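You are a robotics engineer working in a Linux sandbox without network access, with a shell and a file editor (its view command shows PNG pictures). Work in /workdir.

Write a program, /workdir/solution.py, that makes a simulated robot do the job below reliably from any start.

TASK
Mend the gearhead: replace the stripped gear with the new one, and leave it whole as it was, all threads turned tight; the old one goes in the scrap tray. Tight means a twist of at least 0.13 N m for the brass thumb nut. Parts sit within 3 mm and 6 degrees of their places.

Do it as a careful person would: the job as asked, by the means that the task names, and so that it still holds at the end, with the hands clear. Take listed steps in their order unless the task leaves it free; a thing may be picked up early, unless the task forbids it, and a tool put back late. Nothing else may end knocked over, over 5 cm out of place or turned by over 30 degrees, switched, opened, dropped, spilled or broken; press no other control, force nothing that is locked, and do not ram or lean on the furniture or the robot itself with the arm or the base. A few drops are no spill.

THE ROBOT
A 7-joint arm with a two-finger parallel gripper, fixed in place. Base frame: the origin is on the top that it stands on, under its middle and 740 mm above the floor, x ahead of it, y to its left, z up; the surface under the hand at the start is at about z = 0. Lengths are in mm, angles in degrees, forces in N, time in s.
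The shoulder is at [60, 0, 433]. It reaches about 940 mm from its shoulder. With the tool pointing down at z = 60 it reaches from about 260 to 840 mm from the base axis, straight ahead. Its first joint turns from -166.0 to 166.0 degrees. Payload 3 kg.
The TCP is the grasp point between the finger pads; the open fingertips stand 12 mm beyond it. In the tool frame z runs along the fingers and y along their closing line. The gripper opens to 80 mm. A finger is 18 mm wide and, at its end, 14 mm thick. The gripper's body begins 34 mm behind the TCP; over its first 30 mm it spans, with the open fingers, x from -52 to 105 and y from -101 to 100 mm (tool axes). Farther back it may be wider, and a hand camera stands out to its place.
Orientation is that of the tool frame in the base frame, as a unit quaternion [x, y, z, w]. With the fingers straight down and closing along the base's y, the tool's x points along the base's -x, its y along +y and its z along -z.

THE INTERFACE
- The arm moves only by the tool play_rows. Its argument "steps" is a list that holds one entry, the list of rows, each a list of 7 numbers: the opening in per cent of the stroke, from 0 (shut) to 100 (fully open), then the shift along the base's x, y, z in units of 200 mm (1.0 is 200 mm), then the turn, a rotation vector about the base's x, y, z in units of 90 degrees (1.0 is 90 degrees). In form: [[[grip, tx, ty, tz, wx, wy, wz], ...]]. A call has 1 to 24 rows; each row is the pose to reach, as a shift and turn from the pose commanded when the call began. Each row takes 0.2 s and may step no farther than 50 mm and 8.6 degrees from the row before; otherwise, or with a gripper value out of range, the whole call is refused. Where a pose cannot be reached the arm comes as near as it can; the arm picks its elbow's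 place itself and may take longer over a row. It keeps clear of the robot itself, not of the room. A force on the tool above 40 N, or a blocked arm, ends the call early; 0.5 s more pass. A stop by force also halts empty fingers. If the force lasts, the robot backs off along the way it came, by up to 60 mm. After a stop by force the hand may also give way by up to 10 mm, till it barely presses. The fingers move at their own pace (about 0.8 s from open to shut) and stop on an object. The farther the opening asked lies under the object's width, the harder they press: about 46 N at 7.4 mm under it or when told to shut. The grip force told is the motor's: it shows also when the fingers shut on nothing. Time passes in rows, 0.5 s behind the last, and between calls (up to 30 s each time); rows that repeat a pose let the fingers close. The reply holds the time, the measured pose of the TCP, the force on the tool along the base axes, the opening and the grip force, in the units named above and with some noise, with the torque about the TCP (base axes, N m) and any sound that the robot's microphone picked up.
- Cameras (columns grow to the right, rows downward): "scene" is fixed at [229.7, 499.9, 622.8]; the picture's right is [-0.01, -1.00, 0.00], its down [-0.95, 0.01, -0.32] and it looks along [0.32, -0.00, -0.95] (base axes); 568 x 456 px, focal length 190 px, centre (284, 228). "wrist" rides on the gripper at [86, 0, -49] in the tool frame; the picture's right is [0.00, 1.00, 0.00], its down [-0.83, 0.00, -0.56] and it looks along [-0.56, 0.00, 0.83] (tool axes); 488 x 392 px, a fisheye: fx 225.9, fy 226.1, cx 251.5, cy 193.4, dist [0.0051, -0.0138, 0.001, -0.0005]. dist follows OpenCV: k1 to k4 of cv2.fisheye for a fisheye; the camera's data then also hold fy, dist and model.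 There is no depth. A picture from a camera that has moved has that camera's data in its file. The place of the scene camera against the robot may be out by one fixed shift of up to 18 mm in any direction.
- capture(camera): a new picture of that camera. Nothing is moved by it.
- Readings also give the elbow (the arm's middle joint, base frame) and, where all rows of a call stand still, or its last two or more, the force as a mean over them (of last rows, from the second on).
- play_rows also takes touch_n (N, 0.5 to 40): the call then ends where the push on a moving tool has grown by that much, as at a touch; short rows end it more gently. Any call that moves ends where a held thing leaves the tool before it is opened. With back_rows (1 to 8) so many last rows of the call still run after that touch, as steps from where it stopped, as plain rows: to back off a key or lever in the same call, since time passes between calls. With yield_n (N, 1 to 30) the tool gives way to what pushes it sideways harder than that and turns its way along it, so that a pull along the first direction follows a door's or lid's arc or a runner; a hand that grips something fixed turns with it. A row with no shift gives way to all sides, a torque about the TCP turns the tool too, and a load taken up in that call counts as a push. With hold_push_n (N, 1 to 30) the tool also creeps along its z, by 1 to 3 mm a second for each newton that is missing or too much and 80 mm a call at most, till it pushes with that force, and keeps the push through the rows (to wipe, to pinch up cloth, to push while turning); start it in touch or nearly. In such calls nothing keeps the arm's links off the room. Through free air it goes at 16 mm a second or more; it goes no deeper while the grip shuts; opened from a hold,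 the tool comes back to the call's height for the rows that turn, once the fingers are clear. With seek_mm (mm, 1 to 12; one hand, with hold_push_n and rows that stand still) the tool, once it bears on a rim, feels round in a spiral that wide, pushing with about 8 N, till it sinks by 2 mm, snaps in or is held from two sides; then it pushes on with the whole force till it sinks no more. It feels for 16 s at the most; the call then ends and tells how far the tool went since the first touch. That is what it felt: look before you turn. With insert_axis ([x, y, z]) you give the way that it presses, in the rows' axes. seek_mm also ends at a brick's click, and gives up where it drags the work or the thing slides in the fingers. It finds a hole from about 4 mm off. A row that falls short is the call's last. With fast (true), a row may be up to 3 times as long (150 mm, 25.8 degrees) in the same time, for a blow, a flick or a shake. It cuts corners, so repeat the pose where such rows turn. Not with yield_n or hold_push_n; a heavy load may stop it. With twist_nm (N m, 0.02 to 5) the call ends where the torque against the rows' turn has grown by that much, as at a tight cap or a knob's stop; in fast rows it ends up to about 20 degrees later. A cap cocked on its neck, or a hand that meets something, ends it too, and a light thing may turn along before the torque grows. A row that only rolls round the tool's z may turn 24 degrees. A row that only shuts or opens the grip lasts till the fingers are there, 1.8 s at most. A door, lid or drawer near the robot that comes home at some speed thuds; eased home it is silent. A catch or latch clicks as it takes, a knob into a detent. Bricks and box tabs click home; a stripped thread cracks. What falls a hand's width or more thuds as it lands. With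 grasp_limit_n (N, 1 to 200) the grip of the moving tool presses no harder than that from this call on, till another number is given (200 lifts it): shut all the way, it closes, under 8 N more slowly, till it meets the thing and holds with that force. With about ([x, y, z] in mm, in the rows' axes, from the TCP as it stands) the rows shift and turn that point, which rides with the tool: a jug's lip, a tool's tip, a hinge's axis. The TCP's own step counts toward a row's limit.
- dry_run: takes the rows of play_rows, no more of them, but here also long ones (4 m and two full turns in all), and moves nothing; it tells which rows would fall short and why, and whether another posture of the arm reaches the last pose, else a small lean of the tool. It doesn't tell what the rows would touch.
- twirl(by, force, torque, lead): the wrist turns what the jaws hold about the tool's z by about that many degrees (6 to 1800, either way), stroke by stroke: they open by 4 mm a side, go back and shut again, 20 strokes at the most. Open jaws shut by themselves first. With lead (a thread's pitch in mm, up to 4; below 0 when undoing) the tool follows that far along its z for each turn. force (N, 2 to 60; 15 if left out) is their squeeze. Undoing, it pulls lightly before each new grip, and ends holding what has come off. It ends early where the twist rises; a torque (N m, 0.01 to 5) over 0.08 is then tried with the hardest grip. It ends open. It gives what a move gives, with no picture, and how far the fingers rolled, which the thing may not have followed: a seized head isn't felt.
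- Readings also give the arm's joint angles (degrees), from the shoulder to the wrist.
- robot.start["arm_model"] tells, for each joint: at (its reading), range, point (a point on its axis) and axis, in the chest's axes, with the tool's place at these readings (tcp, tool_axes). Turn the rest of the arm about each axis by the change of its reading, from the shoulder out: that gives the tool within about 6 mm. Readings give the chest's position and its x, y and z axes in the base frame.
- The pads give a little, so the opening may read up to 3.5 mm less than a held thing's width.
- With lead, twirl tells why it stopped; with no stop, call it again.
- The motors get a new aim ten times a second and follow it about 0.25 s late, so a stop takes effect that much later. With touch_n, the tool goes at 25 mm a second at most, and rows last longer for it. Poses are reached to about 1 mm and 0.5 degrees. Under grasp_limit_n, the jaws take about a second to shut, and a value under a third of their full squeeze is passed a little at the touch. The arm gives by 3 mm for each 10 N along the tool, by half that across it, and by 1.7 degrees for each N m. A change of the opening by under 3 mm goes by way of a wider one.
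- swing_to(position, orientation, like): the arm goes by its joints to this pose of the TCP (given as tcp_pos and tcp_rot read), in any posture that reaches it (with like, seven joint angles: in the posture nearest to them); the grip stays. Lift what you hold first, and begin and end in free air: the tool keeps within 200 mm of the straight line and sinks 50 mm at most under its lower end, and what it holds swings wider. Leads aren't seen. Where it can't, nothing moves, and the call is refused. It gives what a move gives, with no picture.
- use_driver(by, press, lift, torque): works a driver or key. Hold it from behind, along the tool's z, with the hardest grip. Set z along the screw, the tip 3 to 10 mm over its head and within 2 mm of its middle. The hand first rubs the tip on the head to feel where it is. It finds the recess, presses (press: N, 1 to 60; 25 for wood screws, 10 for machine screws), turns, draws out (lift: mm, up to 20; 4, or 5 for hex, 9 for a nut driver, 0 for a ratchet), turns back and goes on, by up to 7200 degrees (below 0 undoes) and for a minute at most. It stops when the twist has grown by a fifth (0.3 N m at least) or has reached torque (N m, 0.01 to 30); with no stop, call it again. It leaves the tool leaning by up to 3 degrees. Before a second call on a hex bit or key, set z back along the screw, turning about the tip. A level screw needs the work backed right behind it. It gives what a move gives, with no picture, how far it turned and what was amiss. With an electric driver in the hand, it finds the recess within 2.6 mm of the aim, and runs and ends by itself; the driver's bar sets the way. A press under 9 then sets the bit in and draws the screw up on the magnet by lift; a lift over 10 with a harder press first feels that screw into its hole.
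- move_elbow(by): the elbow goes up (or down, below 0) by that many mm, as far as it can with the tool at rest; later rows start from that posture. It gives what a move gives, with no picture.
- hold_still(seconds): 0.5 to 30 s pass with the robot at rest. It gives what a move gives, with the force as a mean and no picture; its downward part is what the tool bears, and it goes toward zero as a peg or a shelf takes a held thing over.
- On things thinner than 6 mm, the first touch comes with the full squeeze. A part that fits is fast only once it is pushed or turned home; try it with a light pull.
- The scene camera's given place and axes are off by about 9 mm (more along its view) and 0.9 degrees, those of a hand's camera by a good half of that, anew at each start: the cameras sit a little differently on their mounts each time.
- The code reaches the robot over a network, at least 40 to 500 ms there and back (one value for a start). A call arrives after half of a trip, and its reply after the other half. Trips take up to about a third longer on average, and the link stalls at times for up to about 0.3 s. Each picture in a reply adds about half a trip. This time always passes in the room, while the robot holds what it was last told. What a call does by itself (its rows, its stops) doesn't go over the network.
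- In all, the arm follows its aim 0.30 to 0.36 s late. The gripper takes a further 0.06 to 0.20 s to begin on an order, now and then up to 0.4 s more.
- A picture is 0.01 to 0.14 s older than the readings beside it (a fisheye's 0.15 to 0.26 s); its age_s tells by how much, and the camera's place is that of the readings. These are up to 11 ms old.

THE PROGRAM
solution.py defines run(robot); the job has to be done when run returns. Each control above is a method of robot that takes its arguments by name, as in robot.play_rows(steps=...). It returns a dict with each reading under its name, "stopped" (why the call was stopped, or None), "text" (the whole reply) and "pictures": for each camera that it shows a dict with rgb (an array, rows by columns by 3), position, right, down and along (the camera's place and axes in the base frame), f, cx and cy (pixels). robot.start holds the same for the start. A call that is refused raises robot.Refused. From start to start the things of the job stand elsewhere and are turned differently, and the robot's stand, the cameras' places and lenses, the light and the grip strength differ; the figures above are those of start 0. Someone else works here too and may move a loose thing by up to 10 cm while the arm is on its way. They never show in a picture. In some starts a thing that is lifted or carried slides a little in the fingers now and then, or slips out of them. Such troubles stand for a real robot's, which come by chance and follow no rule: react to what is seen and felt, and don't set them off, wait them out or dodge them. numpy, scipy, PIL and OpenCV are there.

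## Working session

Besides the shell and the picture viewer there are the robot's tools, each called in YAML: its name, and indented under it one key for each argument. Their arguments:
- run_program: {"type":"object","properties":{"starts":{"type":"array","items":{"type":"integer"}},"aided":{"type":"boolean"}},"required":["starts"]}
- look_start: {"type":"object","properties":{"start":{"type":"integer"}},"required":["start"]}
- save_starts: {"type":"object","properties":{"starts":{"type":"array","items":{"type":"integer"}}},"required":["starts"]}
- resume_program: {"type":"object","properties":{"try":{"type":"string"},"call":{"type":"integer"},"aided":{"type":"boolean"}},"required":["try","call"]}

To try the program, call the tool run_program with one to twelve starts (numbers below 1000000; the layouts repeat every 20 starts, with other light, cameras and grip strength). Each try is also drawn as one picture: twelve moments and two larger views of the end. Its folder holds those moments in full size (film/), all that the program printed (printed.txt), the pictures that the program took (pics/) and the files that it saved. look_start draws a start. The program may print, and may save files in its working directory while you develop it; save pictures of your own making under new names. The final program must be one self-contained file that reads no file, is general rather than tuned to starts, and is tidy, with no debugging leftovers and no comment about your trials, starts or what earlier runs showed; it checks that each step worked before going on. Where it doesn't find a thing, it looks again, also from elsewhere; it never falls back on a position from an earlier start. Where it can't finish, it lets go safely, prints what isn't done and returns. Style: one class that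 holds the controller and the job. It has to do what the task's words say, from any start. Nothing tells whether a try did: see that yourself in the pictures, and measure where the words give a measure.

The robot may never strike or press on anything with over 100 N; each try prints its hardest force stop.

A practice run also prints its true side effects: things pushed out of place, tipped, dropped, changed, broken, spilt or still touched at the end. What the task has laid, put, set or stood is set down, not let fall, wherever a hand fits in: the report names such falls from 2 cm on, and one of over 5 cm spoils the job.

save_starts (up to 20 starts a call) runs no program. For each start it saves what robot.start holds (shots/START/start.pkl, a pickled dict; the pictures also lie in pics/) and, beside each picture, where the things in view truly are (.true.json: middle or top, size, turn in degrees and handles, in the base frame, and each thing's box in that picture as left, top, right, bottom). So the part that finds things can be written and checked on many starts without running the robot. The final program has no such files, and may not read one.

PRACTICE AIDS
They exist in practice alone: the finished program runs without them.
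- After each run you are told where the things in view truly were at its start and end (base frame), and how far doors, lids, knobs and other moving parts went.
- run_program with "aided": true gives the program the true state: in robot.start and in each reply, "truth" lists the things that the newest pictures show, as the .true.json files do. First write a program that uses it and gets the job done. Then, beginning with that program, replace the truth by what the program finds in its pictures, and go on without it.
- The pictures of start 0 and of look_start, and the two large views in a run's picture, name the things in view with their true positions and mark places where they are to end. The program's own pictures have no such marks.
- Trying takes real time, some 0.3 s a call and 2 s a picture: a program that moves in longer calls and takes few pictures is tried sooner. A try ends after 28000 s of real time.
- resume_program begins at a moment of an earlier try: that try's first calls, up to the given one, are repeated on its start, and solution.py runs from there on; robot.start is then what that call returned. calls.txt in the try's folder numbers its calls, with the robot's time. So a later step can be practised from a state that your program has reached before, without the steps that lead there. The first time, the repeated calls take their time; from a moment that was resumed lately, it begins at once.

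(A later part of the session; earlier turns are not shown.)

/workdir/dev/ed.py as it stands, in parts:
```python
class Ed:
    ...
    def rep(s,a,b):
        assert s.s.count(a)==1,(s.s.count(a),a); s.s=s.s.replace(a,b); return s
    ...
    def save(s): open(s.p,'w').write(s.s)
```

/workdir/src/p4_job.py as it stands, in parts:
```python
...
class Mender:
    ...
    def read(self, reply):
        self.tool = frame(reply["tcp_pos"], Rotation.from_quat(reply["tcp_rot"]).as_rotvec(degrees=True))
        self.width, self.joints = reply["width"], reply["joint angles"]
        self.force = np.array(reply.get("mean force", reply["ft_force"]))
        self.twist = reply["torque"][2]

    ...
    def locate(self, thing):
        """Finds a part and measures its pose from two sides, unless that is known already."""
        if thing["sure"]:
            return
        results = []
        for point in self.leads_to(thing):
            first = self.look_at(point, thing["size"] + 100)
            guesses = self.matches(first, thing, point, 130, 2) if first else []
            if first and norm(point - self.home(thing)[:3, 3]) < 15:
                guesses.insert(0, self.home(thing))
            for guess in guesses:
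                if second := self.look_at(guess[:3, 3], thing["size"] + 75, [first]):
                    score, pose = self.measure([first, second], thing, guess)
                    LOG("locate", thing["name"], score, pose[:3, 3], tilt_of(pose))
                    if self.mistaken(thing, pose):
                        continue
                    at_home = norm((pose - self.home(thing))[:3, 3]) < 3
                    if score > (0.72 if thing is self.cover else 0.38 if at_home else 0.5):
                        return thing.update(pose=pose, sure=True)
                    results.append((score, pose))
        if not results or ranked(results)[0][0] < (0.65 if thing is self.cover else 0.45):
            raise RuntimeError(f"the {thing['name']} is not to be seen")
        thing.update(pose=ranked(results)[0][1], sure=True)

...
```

```bash
cd /workdir && sed -i 's/0.38 if at_home else 0.5):/0.38 if at_home else 0.56):/' src/p4_job.py && ./final.sh && awk 'length>120{print FILENAME": "FNR}' solution.py; grep -n "LOG\|pickle\|open(" solution.py; python3 - <<'E'
import re,ast
s=open('/workdir/solution.py').read()
t=ast.parse(s)
names=set()
for n in ast.walk(t):
    if isinstance(n,ast.FunctionDef): names.add(n.name)
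for n in t.body:
    if isinstance(n,ast.Assign):
        for x in ast.walk(n.targets[0]):
            if isinstance(x,ast.Name): names.add(x.id)
print([n for n in names if len(re.findall(r'\b'+n+r'\b',s))<2])
for f in ast.walk(t):
    if isinstance(f,ast.FunctionDef):
        st={x.id for x in ast.walk(f) if isinstance(x,ast.Name) and isinstance(x.ctx,ast.Store)}|{a.arg for a in f.args.args}
        ld={x.id for x in ast.walk(f) if isinstance(x,ast.Name) and isinstance(x.ctx,ast.Load)}
        u=st-ld-{'_','self'}
        if u: print(f.name,u)
print(len(s.splitlines()))
E
sed -n 145,190p solution.py; grep -n "def mistaken" solution.py
```

```text
['__init__']
1729
NONE = np.zeros((0, 3))
STUDS = ((-56.0, 27.0), (56.0, -27.0))
SHAFT_X, PIN_X, MOTOR_X = 23.0, -13.5, -41.0
RIM_Z, GEAR_SEAT_Z, NUT_SEAT_Z, STUD_TOP_Z, SHAFT_TOP_Z, PIN_TOP_Z = 106.0, 98.0, 141.0, 153.0, 176.0, 132.5
WALL = 2.5

COVER = {
    "name": "cover",
    "marks": [("bright", lattice(range(-38, 0, 6), range(-20, 6, 6), [35]),
               rectangle(-50, 9, -32, 17, 35, 6)[:, :3], 0.0, 0.4),
              ("brass", ring(8, 48, 8, SHAFT_X), ring(24, 35, 8, SHAFT_X), -0.05, 0.5),
              ("bright", rectangle(-80, 80, -50, 50, 35, 6)[:, :3], rectangle(-63, 63, -33, 33, 35, 6)[:, :3],
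               -0.4, 0.15)],
    "edges": np.vstack([rectangle(-70, 70, -40, 40, 35, 24), rectangle(-42, 2, -24, 8, 35, 12)]),
    "bumps": [drum(17, 35.5, 48, SHAFT_X)] + [drum(11, 35.5, 59, x, y) for x, y in STUDS],
    "solids": [box(-70, 70, -40, 40, 0, 35), drum(16, 35, 48, SHAFT_X)],
    "points": np.vstack([rectangle(-70, 70, -40, 40, z, 9)[:, :3] for z in (0, 35)]
                        + [lattice(range(-70, 71, 14), range(-40, 41, 10), [0])]),
    "handle": level(SHAFT_X, 0, 49.5), "width": 32.0, "squeeze": 200, "size": 81,
    "home": level(z=RIM_Z), "mouth": 38.0, "floors": (0, RIM_Z, 130, 155),
}
TUMBLED_COVER = {
    "edges": np.vstack([rectangle(-70, 70, -40, 40, z, 16) for z in (0, 35)]
                       + [line(corner, corner + (0, 0, 35), 6) for corner in lattice((-70, 70), (-40, 40), [0])]
                       + [rectangle(-42, 2, -24, 8, 35, 6), loop(ring(16, 48, 12, SHAFT_X), 2)]),
    "bumps": [box(-69.5, 69.5, -39.5, 39.5, 0.5, 34.5), drum(14, 30, 47.5, SHAFT_X)],
}


def dark_box(half_width, bottom, top, rests):
    """A way in which the tumbled cover can lie: how it then looks from afar, and the poses that look so."""
    inside = np.vstack([rectangle(-64, 64, 6 - half_width, half_width - 6, z, 6)[:, :3] for z in (bottom, top)])
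    around = rectangle(-90, 90, -20 - half_width, half_width + 20, (bottom + top) / 2, 8)[:, :3]
    return {"marks": [("dark", inside, NONE, 0.7, 1.2), ("dark", inside, around, 0.2, 0.7)],
            "size": COVER["size"], "floors": (0,), "rests": rests}


TUMBLES = [dark_box(40, 18, 42, [frame((-3, 0, 46.2)) @ lean(-9.6) @ DOWN]),
           dark_box(17.5, 6, 74, [frame((0, 17.5 * side, 40), (90 * side, 0, 0)) for side in (-1, 1)])]
CLOSED_GEARHEAD = {
    "marks": [(cue, on + (0, 0, RIM_Z), off + (0, 0, RIM_Z), low, high) for cue, on, off, low, high in COVER["marks"]]
    + [("brass", ring(6, 161, 8, x, y), ring(22, 161, 8, x, y), 0.0, 0.6) for x, y in STUDS]
    + [("grey", rectangle(-95, 95, -62, 62, 141, 6)[:, :3], NONE, 0.3, 0.7)],
}
STAND = ([box(-101, 101, -61, 61, 0, 10), box(-77, 77, -46, 46, 0, RIM_Z), drum(7, 0, SHAFT_TOP_Z, SHAFT_X),
          drum(28, 0, 110, SHAFT_X), drum(3, 0, PIN_TOP_Z, PIN_X), drum(8, 0, 121, MOTOR_X)]
1116:    def mistaken(self, thing, pose):
```

```bash
cd /workdir && awk '/def mistaken/{f=1} /def sighting/{f=0} f' solution.py; awk '/def take\(/{f=1} /def grasp_along_axis/{f=0} f' solution.py; awk '/def stand_up/{f=1} /def looks_free/{f=0} f' solution.py;  awk '/def recover/{f=1} f' solution.py
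```

```text
    def mistaken(self, thing, pose):
        """Whether a brass part seen at this pose is in truth another one, the cover's bush or the motor's pinion."""
        if thing.get("hue") != "brass":
            return False
        others = [middle_of(part, part["pose"]) for part in (self.old_gear, *self.nuts) if part is not thing]
        fixed = [apply(self.cover["pose"], (SHAFT_X, 0, 46)), apply(self.head, (MOTOR_X, 0, 115))]
        return (norm(others + fixed - middle_of(thing, pose), axis=1) < (14, 14, 21, 16)).any()

    def matches(self, view, thing, centre, reach, most):
        """Where a thing shows on the table or on the gearhead."""
        yaws = [0] if "drums" in thing else range(0, 360, 6)
        step = min(thing["size"], 30) / 9
        found = search([view], thing["marks"], centre * (1, 1, 0), reach, max(step, reach / 160), yaws, most + 3)
        found = [match for match in found if norm(self.table[0] - below(match[1]), axis=1).min() < thing["size"] + 70]
        leaflet = [] if self.leaflet["pose"] is None else placed(self.leaflet["pose"], self.leaflet["solids"])
        found = [match for match in found if clearance(raised(match[1], 15)[:3, 3], ARM_BASE + leaflet) > 4 * step]
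        for z in thing["floors"][1:] if norm(centre * (1, 1, 0) - below(self.head)) < reach + 60 else ():
            above = search([view], thing["marks"], below(self.head) + (0, 0, z), 80, step, yaws, 4)
            found += [match for match in above if (np.abs((inv(self.head) @ match[1])[:2, 3]) < (78, 48)).all()]
        found = [match for match in found if not self.mistaken(thing, match[1])]
        tumbled = [self.matches(view, looks, centre, reach, 1) for looks in TUMBLES if thing is self.cover]
        return sum(tumbled, [pose for score, pose in ranked(found)[:most] if score > 0.3])

    def leads_to(self, thing):
        """Places where a loose thing may be: where it was last, then wherever it shows from farther away."""
        centre, views, leads = below(self.head), [], []
        if thing["pose"] is not None:
            centre = below(thing["pose"])
            yield thing["pose"][:3, 3] if self.on_gearhead(thing) else centre
        for point in (centre, centre, below(self.head), *apply(self.head, ring(230, 0, 6))):
            if view := self.look_at(point, SAFE_Z, views[-2:]):
                views.append(view)
                for pose in self.matches(view, thing, point, 400, 3):
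                    if sum(norm(pose[:3, 3] - lead) < 40 for lead in leads) < 2:
                        leads.append(pose[:3, 3])
                        yield leads[-1]

    def locate(self, thing):
        """Finds a part and measures its pose from two sides, unless that is known already."""
        if thing["sure"]:
            return
        results = []
        for point in self.leads_to(thing):
            first = self.look_at(point, thing["size"] + 100)
            guesses = self.matches(first, thing, point, 130, 2) if first else []
            if first and norm(point - self.home(thing)[:3, 3]) < 15:
                guesses.insert(0, self.home(thing))
            for guess in guesses:
                if second := self.look_at(guess[:3, 3], thing["size"] + 75, [first]):
                    score, pose = self.measure([first, second], thing, guess)
                    if self.mistaken(thing, pose):
                        continue
                    at_home = norm((pose - self.home(thing))[:3, 3]) < 3
                    if score > (0.72 if thing is self.cover else 0.38 if at_home else 0.56):
                        return thing.update(pose=pose, sure=True)
                    results.append((score, pose))
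        if not results or ranked(results)[0][0] < (0.65 if thing is self.cover else 0.45):
            raise RuntimeError(f"the {thing['name']} is not to be seen")
        thing.update(pose=ranked(results)[0][1], sure=True)

    def measure(self, views, part, guess):
        """Gives how well a part near this pose fits two views, and its pose; just its seat's if it is seated."""
        home, high = self.home(part), guess[2, 3] > 75
        if part is self.cover:
            starts = [guess, home] if high else [guess]
            score, pose = ranked(fit(views, part, start, range(6), (8, 5, 3, 2)) for start in starts)[0]
            if score < 0.75:
                tumbled = [(share + 0.05 * (norm(turn_of(each @ inv(part["pose"]))) < 45), each)
                           for share, each in ([] if high else fit_tumbled(views, below(guess)))]
                score, pose = ranked([(score, pose), fit_askew(views, part, guess), *tumbled])[0]
            if high and abs(pose[2, 3] - RIM_Z) < 2 and tilt_of(pose) < 2.2:
                return fit(views, part, level(*pose[:2, 3], RIM_Z, heading(pose[:, 0])), (0, 1, 5), (3, 2, 2))
            return score, pose
        score, pose = measure_resting(views, part, guess[:3, 3], guess[2, 3] if high else self.floor_at(guess[:3, 3]))
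        results = [(score - 0.09 * (high and part["size"] > 20), pose)]
        if norm((guess - home)[:3, 3]) < 20:
            score, pose = ranked(track(views, part, raised(home, up), (0, 1, 2)) for up in (0, 8))[0]
            if pose[2, 3] < home[2, 3] + 3:
                pose = track(views, part, raised(pose, (home - pose)[2, 3]))[1]
            results.append((score + 0.04, pose))
        if ranked(results)[0][0] < 0.7:
            score, pose = measure_leaning(views, part, middle_of(part, ranked(results)[0][1]))
            results.append((score - 0.05, pose))
        score, pose = ranked(results)[0]
        if part is self.old_gear and tilt_of(pose) > 90:
            return score, upside_down(part, pose)
        return score, right_way_round(views, part, pose) if part is self.new_gear else pose

    def take(self, part, grasp, width, give=PAD_GIVE):
        """Shuts the fingers on a part, which centres it; they may end so much under the width that it should have."""
        part["sure"] = False
        self.set_fingers(0, grasp_limit_n=part["squeeze"])
        if not width - give < self.width < width + 3:
            self.set_fingers(width + 14)
            raise RuntimeError(f"the fingers did not close on the {part['name']}")
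        self.held, self.least_width, self.hold = part, width - give - 1.5, inv(self.tool) @ part["pose"]
        self.hold[1, 3] -= (inv(self.tool) @ grasp)[1, 3]
        self.hold_seen = self.hold_in_picture(self.look())

    def hold_in_picture(self, view):
        """The held part's pose in the tool's frame, as it looks in this view."""
        part, pose = self.held, self.tool @ self.hold
        if "drums" not in part:
            return inv(self.tool) @ fit([view], part, pose, range(6), (8, 5, 3, 2, 2))[1]

        def moved(values):
            return frame((values[0], 0, values[1]), (0, values[2], 0)) @ self.hold

        def merit(values):
            return likeness(patches, part, self.tool @ moved(values)) - 0.004 * values[0] ** 2 - 1e-4 * values[2] ** 2

        patches = [patch(view, part, middle_of(part, pose), 10)]
        return moved(ranked(climb(merit, start, (1, 1, 3), 3) for start in ((0, 0, 0), (0, 5, 0)))[0][1])

    def check_hold(self):
        """Looks whether the held part has slid in the fingers. The cover's new pose shows well enough to go by."""
        seen = self.hold_in_picture(self.look())
        slide = seen @ inv(self.hold_seen)
        if self.held is self.cover:
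            self.hold = seen
            return
        if slide[2, 3] > 2:
            self.hold = raised(self.hold, slide[2, 3])
        if abs(slide[0, 3]) > 3.5 or slide[2, 3] > 6 or norm(turn_of(slide)) > 13:
            raise RuntimeError(f"the {self.held['name']} has slid in the fingers")

    def let_go(self):
        """Opens the fingers and draws them back."""
        part, self.held = self.held, None
        part["pose"] = self.tool @ self.hold
        self.set_fingers(self.width + 14)
        self.move(self.tool @ level(z=-HOVER), 20)

    def pick_up(self, part):
        """Takes a part along its axis from wherever it is; it is first stood up in the open if need be."""
        for _ in range(7):
            self.locate(part)
            if self.in_place(part) and part["name"] == "thumb nut":
                return self.unscrew(part)
            grasp = self.grasp_along_axis(part)
            if grasp is not None:
                self.grip(part, grasp, part["width"])
                self.pull(raised(self.tool, part["mouth"] + 8))
                if part["pose"][2, 3] > 75:
                    self.move(raised(self.tool, 45), 20)
                return
            (self.turn_over if part is self.cover else self.stand_up)(part)
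        raise RuntimeError(f"the {part['name']} would not stand up")

    def pull(self, goal):
        """Draws the held part slowly away. One that sticks is not forced, but eased back and let go."""
        start, name = self.tool, self.held["name"]
        if self.creep(goal, 15, 5):
            self.creep(start, 15)
            self.let_go()
            raise RuntimeError(f"the {name} sticks")

    def stand_up(self, part):
        """Takes a round part with the hand leaning, and sets it down in the open, more upright if the hold allows."""
        for kind, firm in product(GRASPS, (True, False)):
            if choice := self.best_leaning_grasp(part, (self.holds_of if firm else self.loose_holds_of)(part), kind):
                break
        else:
            raise RuntimeError(f"the {part['name']} lies where the hand cannot take it")
        grasp, width, leaning = choice
        self.grip(part, grasp, width, PAD_GIVE if firm else width - 15)
        self.pull(raised(self.tool, 6) @ level(z=-HOVER))
        self.park(leaning if firm else np.degrees(np.arcsin(grasp[2, 0])))

    def turning_grasps(self, pose):
        """Leaning grasps of the cover at this pose: (the tool's pose, the width, the lean to set it down with).

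        By an end wall it goes from its back onto a long side, and by its boss from there onto its rim.
        """
        if tilt_of(pose) > 135:
            return [(pose @ level(end * (70 - WALL / 2), 0, 10, yaw) @ lean(leaning), WALL, leaning + 90)
                    for end, yaw, leaning in product((-1, 1), (90, 270), (-35, -30, -25))]
        return [(pose @ level(SHAFT_X, 0, 43, yaw) @ DOWN @ lean(leaning) @ level(4 * np.sign(leaning), 0, -9.5),
                 COVER["width"], leaning) for yaw, leaning in product(range(0, 360, 15), (-30, -25, -20, 20, 30))]

    def turn_over(self, cover):
        """Takes the cover with the hand leaning, and sets it down in the open, upright or a quarter turn nearer."""
        grasps, widths, leans = zip(*self.turning_grasps(cover["pose"]))
        costs = [self.effort(grasp) + 3 * abs(leaning) for grasp, leaning in zip(grasps, leans)]
        best = self.best_pose(grasps, costs, cover, np.add(widths, 14), 2)
        if best is None:
            raise RuntimeError("the cover lies where the hand cannot take it")
        index = [grasp is best for grasp in grasps].index(True)
        self.grip(cover, best, widths[index])
        self.pull(raised(self.tool, 6) @ level(z=-HOVER))
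        self.park(leans[index])

    def poses_over(self, spot, floor, leaning=0.0):
        """Tool poses, one for each of many yaws, at which the held part rests on a floor at this spot."""
        poses = []
        for yaw in range(0, 360, 15):
            tool = pointing_down((0, 0, 0), yaw) @ lean(leaning)
            points = apply(tool @ self.hold, self.held["points"])
            poses.append(shifted(tool, np.r_[spot[:2] - points[:, :2].mean(axis=0), floor - points[:, 2].min()]))
        return poses

    def handy(self, pose):
        """Whether the held part, set down at this pose, either stands or can be turned further upright."""
        place, azimuth = pose[:3, 3] * (1, 1, 0) + (0, 0, 16), heading(pose[:, 2])
        grasps = pointing_down(place, azimuth) @ lean(LEANS[0]), pointing_down(place, azimuth + 180) @ lean(LEANS[-1])
        if self.held is self.cover:
            grasps = [grasp for grasp, _, _ in self.turning_grasps(pose)]
        return tilt_of(pose) < TIPPING or any(
            self.can_reach(grasp) and self.room(grasp, self.obstacles(), 60) > 20 for grasp in grasps)

    def park(self, leaning=0.0):
        """Sets the held part down on a free spot of the table."""
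        part, tried = self.held, []
        for spot in self.free_spots(part):
            if any(norm(spot - other) < 40 for other in tried) or len(tried) > 40:
                continue
            tried.append(spot)
            poses = [pose for pose in self.poses_over(spot, 0, leaning) if self.handy(pose @ self.hold)]
            goal = self.best_pose(poses, [self.effort(pose) for pose in poses], least=15 + abs(leaning) / 10)
            if goal is not None:
                self.travel(self.within_reach(raised(goal, 70)))
                if self.looks_free(spot, part["size"] + 10):
                    return self.set_down(goal, 0)
                self.taken.append((spot, 0))
        raise RuntimeError(f"there is no room for the {part['name']}")

    def recover(self):
        """Takes the hand clear, and sets down what it holds."""
        if not self.held and self.width < 24:
            self.set_fingers(30)
        clear = raised(self.tool, 45 if self.tool[2, 3] < 260 else 1)
        if self.held:
            self.pull(clear)
            self.park()
        else:
            self.creep(clear, 20, 5)

    def retire(self):
        """Ends with the hand empty and high above the work."""
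        try:
            if self.held:
                self.recover()
        except self.troubles as trouble:
            print(f"Trying to find a place for what the hand holds: {trouble}.")
        try:
            if self.held:
                self.creep(raised(self.tool, -self.tool[2, 3]), 3)
                self.let_go()
            self.follow(self.climb_from(self.tool, SAFE_Z))
        except self.troubles as trouble:
            print(f"Trying to take the hand clear: {trouble}.")


def run(robot):
    Mender(robot).run()
```

```bash
cd /workdir && cat > /tmp/e.py <<'E'
import sys; sys.path.insert(0,'dev')
from ed import Ed
Ed('p2_things.py').rep('WALL = 2.5\n','WALL = 2.5  # the thickness of the cover\'s walls\n').save()
Ed('p4_job.py').rep('''                        return thing.update(pose=pose, sure=True)
''','''                        thing.update(pose=pose, sure=True)
                        return
''').save()
E
python3 /tmp/e.py && rm -rf src_048 && cp -r src src_048 && ./final.sh && cp solution.py final_048.py && awk 'length>120' solution.py; md5sum solution.py
```

```text
5009bbc93513b078ff76ae25ac3edfbf  solution.py
```

run_program:
  starts: [292,293,294,295,296,297,298,299,300,301,302,303]

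```text
start 292: the program ran to its end; ended at 682 s after 266 calls; force stops 0; side effects: none; picture: runs/048_start292/film.png
truly, at the start (base frame, mm): steel output gear middle [270.0, 457.0, 134.0], turned -90.0 degrees; new gear middle [396.0, 356.0, 17.0], turned -122.0 degrees; gearhead cover middle [270.0, 480.0, 130.0], turned -90.0 degrees; brass thumb nut middle [297.0, 536.0, 153.0], turned -90.0 degrees; brass thumb nut middle [243.0, 424.0, 153.0], turned -90.0 degrees; scrap tray top [310.0, 730.0, 4.0], turned -90.0 degrees; gearhead case middle [270.0, 480.0, 83.0], turned -90.0 degrees; dirty worm wheel middle [170.0, 160.0, 14.0], turned -77.0 degrees; leaflet middle [539.0, 480.0, 133.0], turned -90.0 degrees
truly, at the end (base frame, mm): steel output gear middle [270.0, 456.0, 134.0], turned -90.0 degrees; gearhead cover middle [271.0, 479.0, 130.0], turned -90.0 degrees; brass thumb nut middle [297.0, 536.0, 153.0], turned -7.0 degrees; brass thumb nut middle [243.0, 424.0, 153.0], turned -4.0 degrees; stripped gear middle [311.0, 706.0, 21.0], turned -75.0 degrees; scrap tray top [310.0, 730.0, 4.0], turned -90.0 degrees; gearhead case middle [270.0, 480.0, 83.0], turned -90.0 degrees; dirty worm wheel middle [170.0, 160.0, 14.0], turned -77.0 degrees; leaflet middle [539.0, 480.0, 133.0], turned -90.0 degrees; mounting block middle [90.0, 620.0, 10.0], turned -77.0 degrees
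Trying to fit the new gear: the new gear is not where it was.
A thumb nut is tight at 0.28 N m.
A thumb nut is tight at 0.31 N m.
The gearhead is mended.

start 293: the program ran to its end; ended at 1172 s after 527 calls; force stops 0; side effects: none; picture: runs/048_start293/film.png
truly, at the start (base frame, mm): steel output gear middle [478.0, 26.0, 134.0], turned -135.0 degrees; new gear middle [267.0, -51.0, 17.0], turned 20.0 degrees; gearhead cover middle [495.0, 42.0, 130.0], turned -135.0 degrees; brass thumb nut middle [554.0, 63.0, 153.0], turned -135.0 degrees; brass thumb nut middle [436.0, 22.0, 153.0], turned -135.0 degrees; scrap tray top [700.0, 191.0, 4.0], turned -135.0 degrees; gearhead case middle [495.0, 42.0, 83.0], turned -135.0 degrees; mounting block middle [467.0, 269.0, 10.0], turned -122.0 degrees; scrap tray middle [700.0, 191.0, 20.0], turned -135.0 degrees
truly, at the end (base frame, mm): steel output gear middle [478.0, 26.0, 134.0], turned -135.0 degrees; gearhead cover middle [494.0, 42.0, 130.0], turned -135.0 degrees; brass thumb nut middle [553.0, 63.0, 153.0], turned 63.0 degrees; brass thumb nut middle [436.0, 22.0, 153.0], turned 44.0 degrees; stripped gear middle [702.0, 191.0, 21.0], turned -75.0 degrees; scrap tray top [700.0, 191.0, 4.0], turned -135.0 degrees; gearhead case middle [494.0, 42.0, 83.0], turned -135.0 degrees; leaflet middle [574.0, -200.0, 133.0], turned -124.0 degrees; dirty worm wheel middle [198.0, -113.0, 14.0], turned -122.0 degrees; mounting block middle [467.0, 269.0, 10.0], turned -122.0 degrees
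Trying to fit the new gear: the new gear has left the fingers.
Trying to fit the new gear: the new gear is not where it was.
Trying to fit the new gear: the fingers did not close on the new gear.
A thumb nut is tight at 0.27 N m.
A thumb nut is tight at 0.24 N m.
The gearhead is mended.

start 294: the program ran to its end; ended at 655 s after 286 calls; force stops 0; side effects: none; picture: runs/048_start294/film.png
truly, at the start (base frame, mm): steel output gear middle [170.0, 457.0, 134.0], turned -90.0 degrees; new gear middle [325.0, 229.0, 17.0], turned -131.0 degrees; gearhead cover middle [170.0, 480.0, 130.0], turned -90.0 degrees; brass thumb nut middle [197.0, 536.0, 153.0], turned -90.0 degrees; brass thumb nut middle [143.0, 424.0, 153.0], turned -90.0 degrees; scrap tray top [210.0, 730.0, 4.0], turned -90.0 degrees; leaflet middle [402.0, 546.0, 133.0], turned -88.0 degrees
truly, at the end (base frame, mm): steel output gear middle [170.0, 457.0, 134.0], turned -90.0 degrees; gearhead cover middle [170.0, 481.0, 130.0], turned -91.0 degrees; brass thumb nut middle [197.0, 536.0, 153.0], turned 115.0 degrees; brass thumb nut middle [143.0, 424.0, 153.0], turned 7.0 degrees; stripped gear middle [212.0, 700.0, 21.0], turned -46.0 degrees; scrap tray top [210.0, 730.0, 4.0], turned -90.0 degrees; gearhead case middle [170.0, 480.0, 83.0], turned -90.0 degrees; leaflet middle [402.0, 546.0, 133.0], turned -88.0 degrees; dirty worm wheel middle [70.0, 160.0, 14.0], turned -77.0 degrees; mounting block middle [-10.0, 620.0, 10.0], turned -77.0 degrees
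A thumb nut is tight at 0.28 N m.
A thumb nut is tight at 0.24 N m.
The gearhead is mended.

start 295: the program ran to its end; ended at 696 s after 324 calls; force stops 0; side effects: none; picture: runs/048_start295/film.png
truly, at the start (base frame, mm): steel output gear middle [270.0, 407.0, 134.0], turned -90.0 degrees; new gear middle [206.0, 258.0, 17.0], turned -13.0 degrees; gearhead cover middle [270.0, 430.0, 130.0], turned -90.0 degrees; brass thumb nut middle [297.0, 486.0, 153.0], turned -90.0 degrees; brass thumb nut middle [243.0, 374.0, 153.0], turned -90.0 degrees; scrap tray top [310.0, 680.0, 4.0], turned -90.0 degrees; leaflet middle [511.0, 354.0, 133.0], turned -84.0 degrees; dirty worm wheel middle [170.0, 110.0, 14.0], turned -77.0 degrees
truly, at the end (base frame, mm): steel output gear middle [269.0, 406.0, 134.0], turned -90.0 degrees; gearhead cover middle [270.0, 429.0, 130.0], turned -91.0 degrees; brass thumb nut middle [297.0, 486.0, 153.0], turned 67.0 degrees; brass thumb nut middle [243.0, 374.0, 153.0], turned 110.0 degrees; stripped gear middle [310.0, 679.0, 21.0], turned -152.0 degrees; scrap tray top [310.0, 680.0, 4.0], turned -90.0 degrees; gearhead case middle [270.0, 430.0, 83.0], turned -90.0 degrees; leaflet middle [511.0, 354.0, 133.0], turned -84.0 degrees; dirty worm wheel middle [170.0, 110.0, 14.0], turned -77.0 degrees; mounting block middle [90.0, 570.0, 10.0], turned -77.0 degrees
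A thumb nut is tight at 0.25 N m.
Trying to tighten the second thumb nut: the thumb nut has left the fingers.
A thumb nut is tight at 0.24 N m.
The gearhead is mended.

start 296: the program ran to its end; ended at 709 s after 290 calls; force stops 0; side effects: none; picture: runs/048_start296/film.png
truly, at the start (base frame, mm): steel output gear middle [493.0, 320.0, 134.0], turned 0.0 degrees; new gear middle [610.0, 244.0, 17.0], turned 3.0 degrees; gearhead cover middle [470.0, 320.0, 130.0], turned 0.0 degrees; brass thumb nut middle [414.0, 347.0, 153.0], turned 0.0 degrees; brass thumb nut middle [526.0, 293.0, 153.0], turned 0.0 degrees; scrap tray top [220.0, 360.0, 4.0], turned 0.0 degrees; gearhead case middle [470.0, 320.0, 83.0], turned 0.0 degrees; scrap tray middle [220.0, 360.0, 20.0], turned 0.0 degrees; leaflet middle [533.0, 543.0, 133.0], turned 1.0 degrees; mounting block middle [330.0, 140.0, 10.0], turned 13.0 degrees
truly, at the end (base frame, mm): steel output gear middle [494.0, 320.0, 134.0], turned 0.0 degrees; gearhead cover middle [471.0, 320.0, 130.0], turned 0.0 degrees; brass thumb nut middle [414.0, 347.0, 153.0], turned 96.0 degrees; brass thumb nut middle [526.0, 293.0, 153.0], turned 116.0 degrees; stripped gear middle [221.0, 361.0, 21.0], turned -60.0 degrees; scrap tray top [220.0, 360.0, 4.0], turned 0.0 degrees; gearhead case middle [470.0, 320.0, 83.0], turned 0.0 degrees; leaflet middle [533.0, 543.0, 133.0], turned 1.0 degrees; mounting block middle [330.0, 140.0, 10.0], turned 13.0 degrees; scrap tray middle [220.0, 360.0, 20.0], turned 0.0 degrees; dirty worm wheel middle [790.0, 220.0, 14.0], turned 13.0 degrees
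A thumb nut is tight at 0.26 N m.
A thumb nut is tight at 0.24 N m.
The gearhead is mended.

start 297: the program ran to its end; ended at 640 s after 278 calls; force stops 0; side effects: none; picture: runs/048_start297/film.png
truly, at the start (base frame, mm): steel output gear middle [320.0, 407.0, 134.0], turned -90.0 degrees; new gear middle [535.0, 142.0, 17.0], turned -22.0 degrees; gearhead cover middle [320.0, 430.0, 130.0], turned -90.0 degrees; brass thumb nut middle [347.0, 486.0, 153.0], turned -90.0 degrees; brass thumb nut middle [293.0, 374.0, 153.0], turned -90.0 degrees; scrap tray top [360.0, 680.0, 4.0], turned -90.0 degrees; gearhead case middle [320.0, 430.0, 83.0], turned -90.0 degrees; mounting block middle [140.0, 570.0, 10.0], turned -77.0 degrees; scrap tray middle [360.0, 680.0, 20.0], turned -90.0 degrees
truly, at the end (base frame, mm): steel output gear middle [321.0, 406.0, 134.0], turned -90.0 degrees; gearhead cover middle [320.0, 429.0, 130.0], turned -90.0 degrees; brass thumb nut middle [347.0, 486.0, 153.0], turned -18.0 degrees; brass thumb nut middle [293.0, 374.0, 153.0], turned 25.0 degrees; stripped gear middle [358.0, 681.0, 21.0], turned -30.0 degrees; scrap tray top [360.0, 680.0, 4.0], turned -90.0 degrees; gearhead case middle [320.0, 430.0, 83.0], turned -90.0 degrees; leaflet middle [579.0, 420.0, 133.0], turned -92.0 degrees; dirty worm wheel middle [220.0, 110.0, 14.0], turned -77.0 degrees; mounting block middle [140.0, 570.0, 10.0], turned -77.0 degrees
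A thumb nut is tight at 0.24 N m.
A thumb nut is tight at 0.26 N m.
The gearhead is mended.

start 298: the program ran to its end; ended at 666 s after 299 calls; force stops 0; side effects: none; picture: runs/048_start298/film.png
truly, at the start (base frame, mm): steel output gear middle [456.0, -320.0, 134.0], turned 180.0 degrees; new gear middle [249.0, -213.0, 17.0], turned -8.0 degrees; gearhead cover middle [480.0, -320.0, 130.0], turned 180.0 degrees; brass thumb nut middle [536.0, -347.0, 153.0], turned 180.0 degrees; brass thumb nut middle [424.0, -293.0, 153.0], turned 180.0 degrees; scrap tray top [730.0, -360.0, 4.0], turned 180.0 degrees; dirty worm wheel middle [160.0, -220.0, 14.0], turned -167.0 degrees; leaflet middle [425.0, -571.0, 133.0], turned -176.0 degrees
truly, at the end (base frame, mm): steel output gear middle [457.0, -320.0, 134.0], turned -179.0 degrees; gearhead cover middle [480.0, -320.0, 130.0], turned -179.0 degrees; brass thumb nut middle [536.0, -347.0, 153.0], turned 4.0 degrees; brass thumb nut middle [424.0, -293.0, 153.0], turned 39.0 degrees; stripped gear middle [710.0, -360.0, 21.0], turned -165.0 degrees; scrap tray top [730.0, -360.0, 4.0], turned 180.0 degrees; gearhead case middle [480.0, -320.0, 83.0], turned -180.0 degrees; leaflet middle [425.0, -571.0, 133.0], turned -176.0 degrees; dirty worm wheel middle [160.0, -220.0, 14.0], turned -167.0 degrees; mounting block middle [620.0, -140.0, 10.0], turned -167.0 degrees
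Trying to take off the first thumb nut: the thumb nut has left the fingers.
A thumb nut is tight at 0.24 N m.
A thumb nut is tight at 0.31 N m.
The gearhead is mended.

start 299: the program ran to its end; ended at 692 s after 270 calls; force stops 0; side effects: none; picture: runs/048_start299/film.png
truly, at the start (base frame, mm): steel output gear middle [270.0, 457.0, 134.0], turned -90.0 degrees; new gear middle [312.0, 143.0, 17.0], turned 43.0 degrees; gearhead cover middle [270.0, 480.0, 130.0], turned -90.0 degrees; brass thumb nut middle [297.0, 536.0, 153.0], turned -90.0 degrees; brass thumb nut middle [243.0, 424.0, 153.0], turned -90.0 degrees; scrap tray top [310.0, 730.0, 4.0], turned -90.0 degrees; leaflet middle [487.0, 459.0, 133.0], turned -91.0 degrees
truly, at the end (base frame, mm): steel output gear middle [270.0, 457.0, 134.0], turned -90.0 degrees; gearhead cover middle [270.0, 480.0, 130.0], turned -91.0 degrees; brass thumb nut middle [297.0, 536.0, 153.0], turned 33.0 degrees; brass thumb nut middle [243.0, 424.0, 153.0], turned 24.0 degrees; stripped gear middle [311.0, 707.0, 21.0], turned -74.0 degrees; scrap tray top [310.0, 730.0, 4.0], turned -90.0 degrees; gearhead case middle [270.0, 480.0, 83.0], turned -90.0 degrees; leaflet middle [487.0, 459.0, 133.0], turned -91.0 degrees; dirty worm wheel middle [170.0, 160.0, 14.0], turned -77.0 degrees; mounting block middle [90.0, 620.0, 10.0], turned -77.0 degrees
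Trying to put the cover back: the cover is not where it was.
A thumb nut is tight at 0.24 N m.
A thumb nut is tight at 0.26 N m.
The gearhead is mended.

start 300: the program ran to its end; ended at 611 s after 262 calls; force stops 0; side effects: none; picture: runs/048_start300/film.png
truly, at the start (base frame, mm): steel output gear middle [270.0, 457.0, 134.0], turned -90.0 degrees; new gear middle [509.0, 240.0, 17.0], turned -29.0 degrees; gearhead cover middle [270.0, 480.0, 130.0], turned -90.0 degrees; brass thumb nut middle [297.0, 536.0, 153.0], turned -90.0 degrees; brass thumb nut middle [243.0, 424.0, 153.0], turned -90.0 degrees; scrap tray top [310.0, 730.0, 4.0], turned -90.0 degrees; leaflet middle [483.0, 536.0, 133.0], turned -90.0 degrees; gearhead case middle [270.0, 480.0, 83.0], turned -90.0 degrees; dirty worm wheel middle [170.0, 160.0, 14.0], turned -77.0 degrees
truly, at the end (base frame, mm): steel output gear middle [269.0, 456.0, 134.0], turned -90.0 degrees; gearhead cover middle [269.0, 480.0, 130.0], turned -90.0 degrees; brass thumb nut middle [297.0, 536.0, 153.0], turned -77.0 degrees; brass thumb nut middle [243.0, 424.0, 153.0], turned -17.0 degrees; stripped gear middle [295.0, 709.0, 21.0], turned -89.0 degrees; scrap tray top [310.0, 730.0, 4.0], turned -90.0 degrees; gearhead case middle [270.0, 480.0, 83.0], turned -90.0 degrees; leaflet middle [483.0, 536.0, 133.0], turned -90.0 degrees; dirty worm wheel middle [170.0, 160.0, 14.0], turned -77.0 degrees; mounting block middle [90.0, 620.0, 10.0], turned -77.0 degrees
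A thumb nut is tight at 0.27 N m.
A thumb nut is tight at 0.32 N m.
The gearhead is mended.

start 301: the program ran to its end; ended at 685 s after 288 calls; force stops 0; side effects: none; picture: runs/048_start301/film.png
truly, at the start (base frame, mm): steel output gear middle [270.0, 407.0, 134.0], turned -90.0 degrees; new gear middle [378.0, 393.0, 17.0], turned 160.0 degrees; gearhead cover middle [270.0, 430.0, 130.0], turned -90.0 degrees; brass thumb nut middle [297.0, 486.0, 153.0], turned -90.0 degrees; brass thumb nut middle [243.0, 374.0, 153.0], turned -90.0 degrees; scrap tray top [310.0, 680.0, 4.0], turned -90.0 degrees; mounting block middle [90.0, 570.0, 10.0], turned -77.0 degrees; gearhead case middle [270.0, 430.0, 83.0], turned -90.0 degrees
truly, at the end (base frame, mm): steel output gear middle [269.0, 406.0, 134.0], turned -90.0 degrees; gearhead cover middle [269.0, 430.0, 130.0], turned -90.0 degrees; brass thumb nut middle [297.0, 486.0, 153.0], turned -29.0 degrees; brass thumb nut middle [243.0, 374.0, 153.0], turned 4.0 degrees; stripped gear middle [309.0, 677.0, 21.0], turned -150.0 degrees; scrap tray top [310.0, 680.0, 4.0], turned -90.0 degrees; gearhead case middle [270.0, 430.0, 83.0], turned -90.0 degrees; leaflet middle [527.0, 412.0, 133.0], turned -90.0 degrees; dirty worm wheel middle [170.0, 110.0, 14.0], turned -77.0 degrees; mounting block middle [90.0, 570.0, 10.0], turned -77.0 degrees
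A thumb nut is tight at 0.26 N m.
A thumb nut is tight at 0.25 N m.
The gearhead is mended.

start 302: the program ran to its end; ended at 677 s after 272 calls; force stops 0; side effects: none; picture: runs/048_start302/film.png
truly, at the start (base frame, mm): new gear middle [320.0, -124.0, 17.0], turned 149.0 degrees; gearhead cover middle [380.0, -270.0, 130.0], turned 180.0 degrees; brass thumb nut middle [436.0, -297.0, 153.0], turned 180.0 degrees; brass thumb nut middle [324.0, -243.0, 153.0], turned 180.0 degrees; scrap tray top [630.0, -310.0, 4.0], turned 180.0 degrees; dirty worm wheel middle [60.0, -170.0, 14.0], turned -167.0 degrees; gearhead case middle [380.0, -270.0, 83.0], turned 180.0 degrees
truly, at the end (base frame, mm): steel output gear middle [357.0, -269.0, 134.0], turned -180.0 degrees; gearhead cover middle [381.0, -269.0, 130.0], turned -180.0 degrees; brass thumb nut middle [436.0, -297.0, 153.0], turned -140.0 degrees; brass thumb nut middle [324.0, -243.0, 153.0], turned -45.0 degrees; stripped gear middle [631.0, -309.0, 21.0], turned 120.0 degrees; scrap tray top [630.0, -310.0, 4.0], turned 180.0 degrees; gearhead case middle [380.0, -270.0, 83.0], turned 180.0 degrees; leaflet middle [499.0, -506.0, 133.0], turned -174.0 degrees; dirty worm wheel middle [60.0, -170.0, 14.0], turned -167.0 degrees; mounting block middle [520.0, -90.0, 10.0], turned -167.0 degrees
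Trying to put the cover back: the cover is not where it was.
A thumb nut is tight at 0.25 N m.
A thumb nut is tight at 0.24 N m.
The gearhead is mended.

start 303: the program ran to its end; ended at 633 s after 274 calls; force stops 0; side effects: none; picture: runs/048_start303/film.png
truly, at the start (base frame, mm): steel output gear middle [493.0, 220.0, 134.0], turned 0.0 degrees; new gear middle [689.0, 122.0, 17.0], turned 161.0 degrees; gearhead cover middle [470.0, 220.0, 130.0], turned 0.0 degrees; brass thumb nut middle [414.0, 247.0, 153.0], turned 0.0 degrees; brass thumb nut middle [526.0, 193.0, 153.0], turned 0.0 degrees; scrap tray top [220.0, 260.0, 4.0], turned 0.0 degrees; gearhead case middle [470.0, 220.0, 83.0], turned 0.0 degrees; mounting block middle [330.0, 40.0, 10.0], turned 13.0 degrees
truly, at the end (base frame, mm): steel output gear middle [493.0, 219.0, 134.0], turned 0.0 degrees; gearhead cover middle [470.0, 220.0, 130.0], turned 0.0 degrees; brass thumb nut middle [414.0, 247.0, 153.0], turned 122.0 degrees; brass thumb nut middle [526.0, 193.0, 153.0], turned 99.0 degrees; stripped gear middle [221.0, 262.0, 21.0], turned 0.0 degrees; scrap tray top [220.0, 260.0, 4.0], turned 0.0 degrees; gearhead case middle [470.0, 220.0, 83.0], turned 0.0 degrees; leaflet middle [535.0, 469.0, 133.0], turned 2.0 degrees; mounting block middle [330.0, 40.0, 10.0], turned 13.0 degrees; dirty worm wheel middle [790.0, 120.0, 14.0], turned 13.0 degrees
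Trying to fit the new gear: the new gear is not where it was.
A thumb nut is tight at 0.29 N m.
A thumb nut is tight at 0.25 N m.
The gearhead is mended.
```

```bash
cd /workdir && md5sum solution.py final_048.py && ls runs | tail -20 && ls runs/048_start293
```

```text
5009bbc93513b078ff76ae25ac3edfbf  solution.py
5009bbc93513b078ff76ae25ac3edfbf  final_048.py
046_start285
046_start286
046_start287
046_start288
046_start289
046_start290
046_start291
047_start281
048_start292
048_start293
048_start294
048_start295
048_start296
048_start297
048_start298
048_start299
048_start300
048_start301
048_start302
048_start303
calls.txt
film
film.png
pics
printed.txt
solution.py
```

View /workdir/runs/048_start293/film.png

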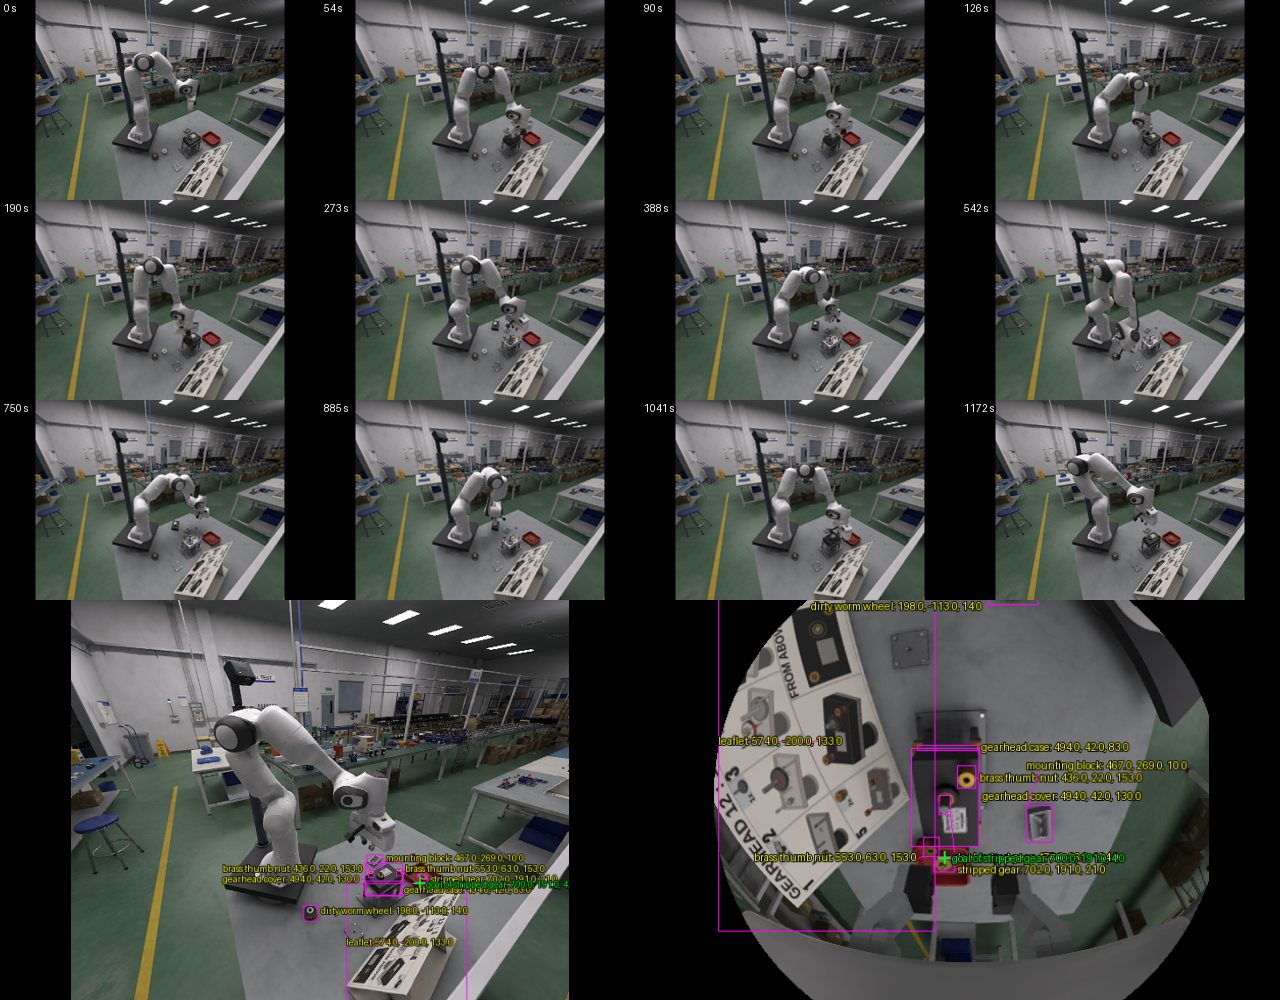

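```bash
cd /workdir && for d in runs/048_start*; do echo "== $d"; cat $d/printed.txt; cmp $d/solution.py solution.py; done
```

```text
== runs/048_start292
Trying to fit the new gear: the new gear is not where it was.
A thumb nut is tight at 0.28 N m.
A thumb nut is tight at 0.31 N m.
The gearhead is mended.
== runs/048_start293
Trying to fit the new gear: the new gear has left the fingers.
Trying to fit the new gear: the new gear is not where it was.
Trying to fit the new gear: the fingers did not close on the new gear.
A thumb nut is tight at 0.27 N m.
A thumb nut is tight at 0.24 N m.
The gearhead is mended.
== runs/048_start294
A thumb nut is tight at 0.28 N m.
A thumb nut is tight at 0.24 N m.
The gearhead is mended.
== runs/048_start295
A thumb nut is tight at 0.25 N m.
Trying to tighten the second thumb nut: the thumb nut has left the fingers.
A thumb nut is tight at 0.24 N m.
The gearhead is mended.
== runs/048_start296
A thumb nut is tight at 0.26 N m.
A thumb nut is tight at 0.24 N m.
The gearhead is mended.
== runs/048_start297
A thumb nut is tight at 0.24 N m.
A thumb nut is tight at 0.26 N m.
The gearhead is mended.
== runs/048_start298
Trying to take off the first thumb nut: the thumb nut has left the fingers.
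A thumb nut is tight at 0.24 N m.
A thumb nut is tight at 0.31 N m.
The gearhead is mended.
== runs/048_start299
Trying to put the cover back: the cover is not where it was.
A thumb nut is tight at 0.24 N m.
A thumb nut is tight at 0.26 N m.
The gearhead is mended.
== runs/048_start300
A thumb nut is tight at 0.27 N m.
A thumb nut is tight at 0.32 N m.
The gearhead is mended.
== runs/048_start301
A thumb nut is tight at 0.26 N m.
A thumb nut is tight at 0.25 N m.
The gearhead is mended.
== runs/048_start302
Trying to put the cover back: the cover is not where it was.
A thumb nut is tight at 0.25 N m.
A thumb nut is tight at 0.24 N m.
The gearhead is mended.
== runs/048_start303
Trying to fit the new gear: the new gear is not where it was.
A thumb nut is tight at 0.29 N m.
A thumb nut is tight at 0.25 N m.
The gearhead is mended.
```

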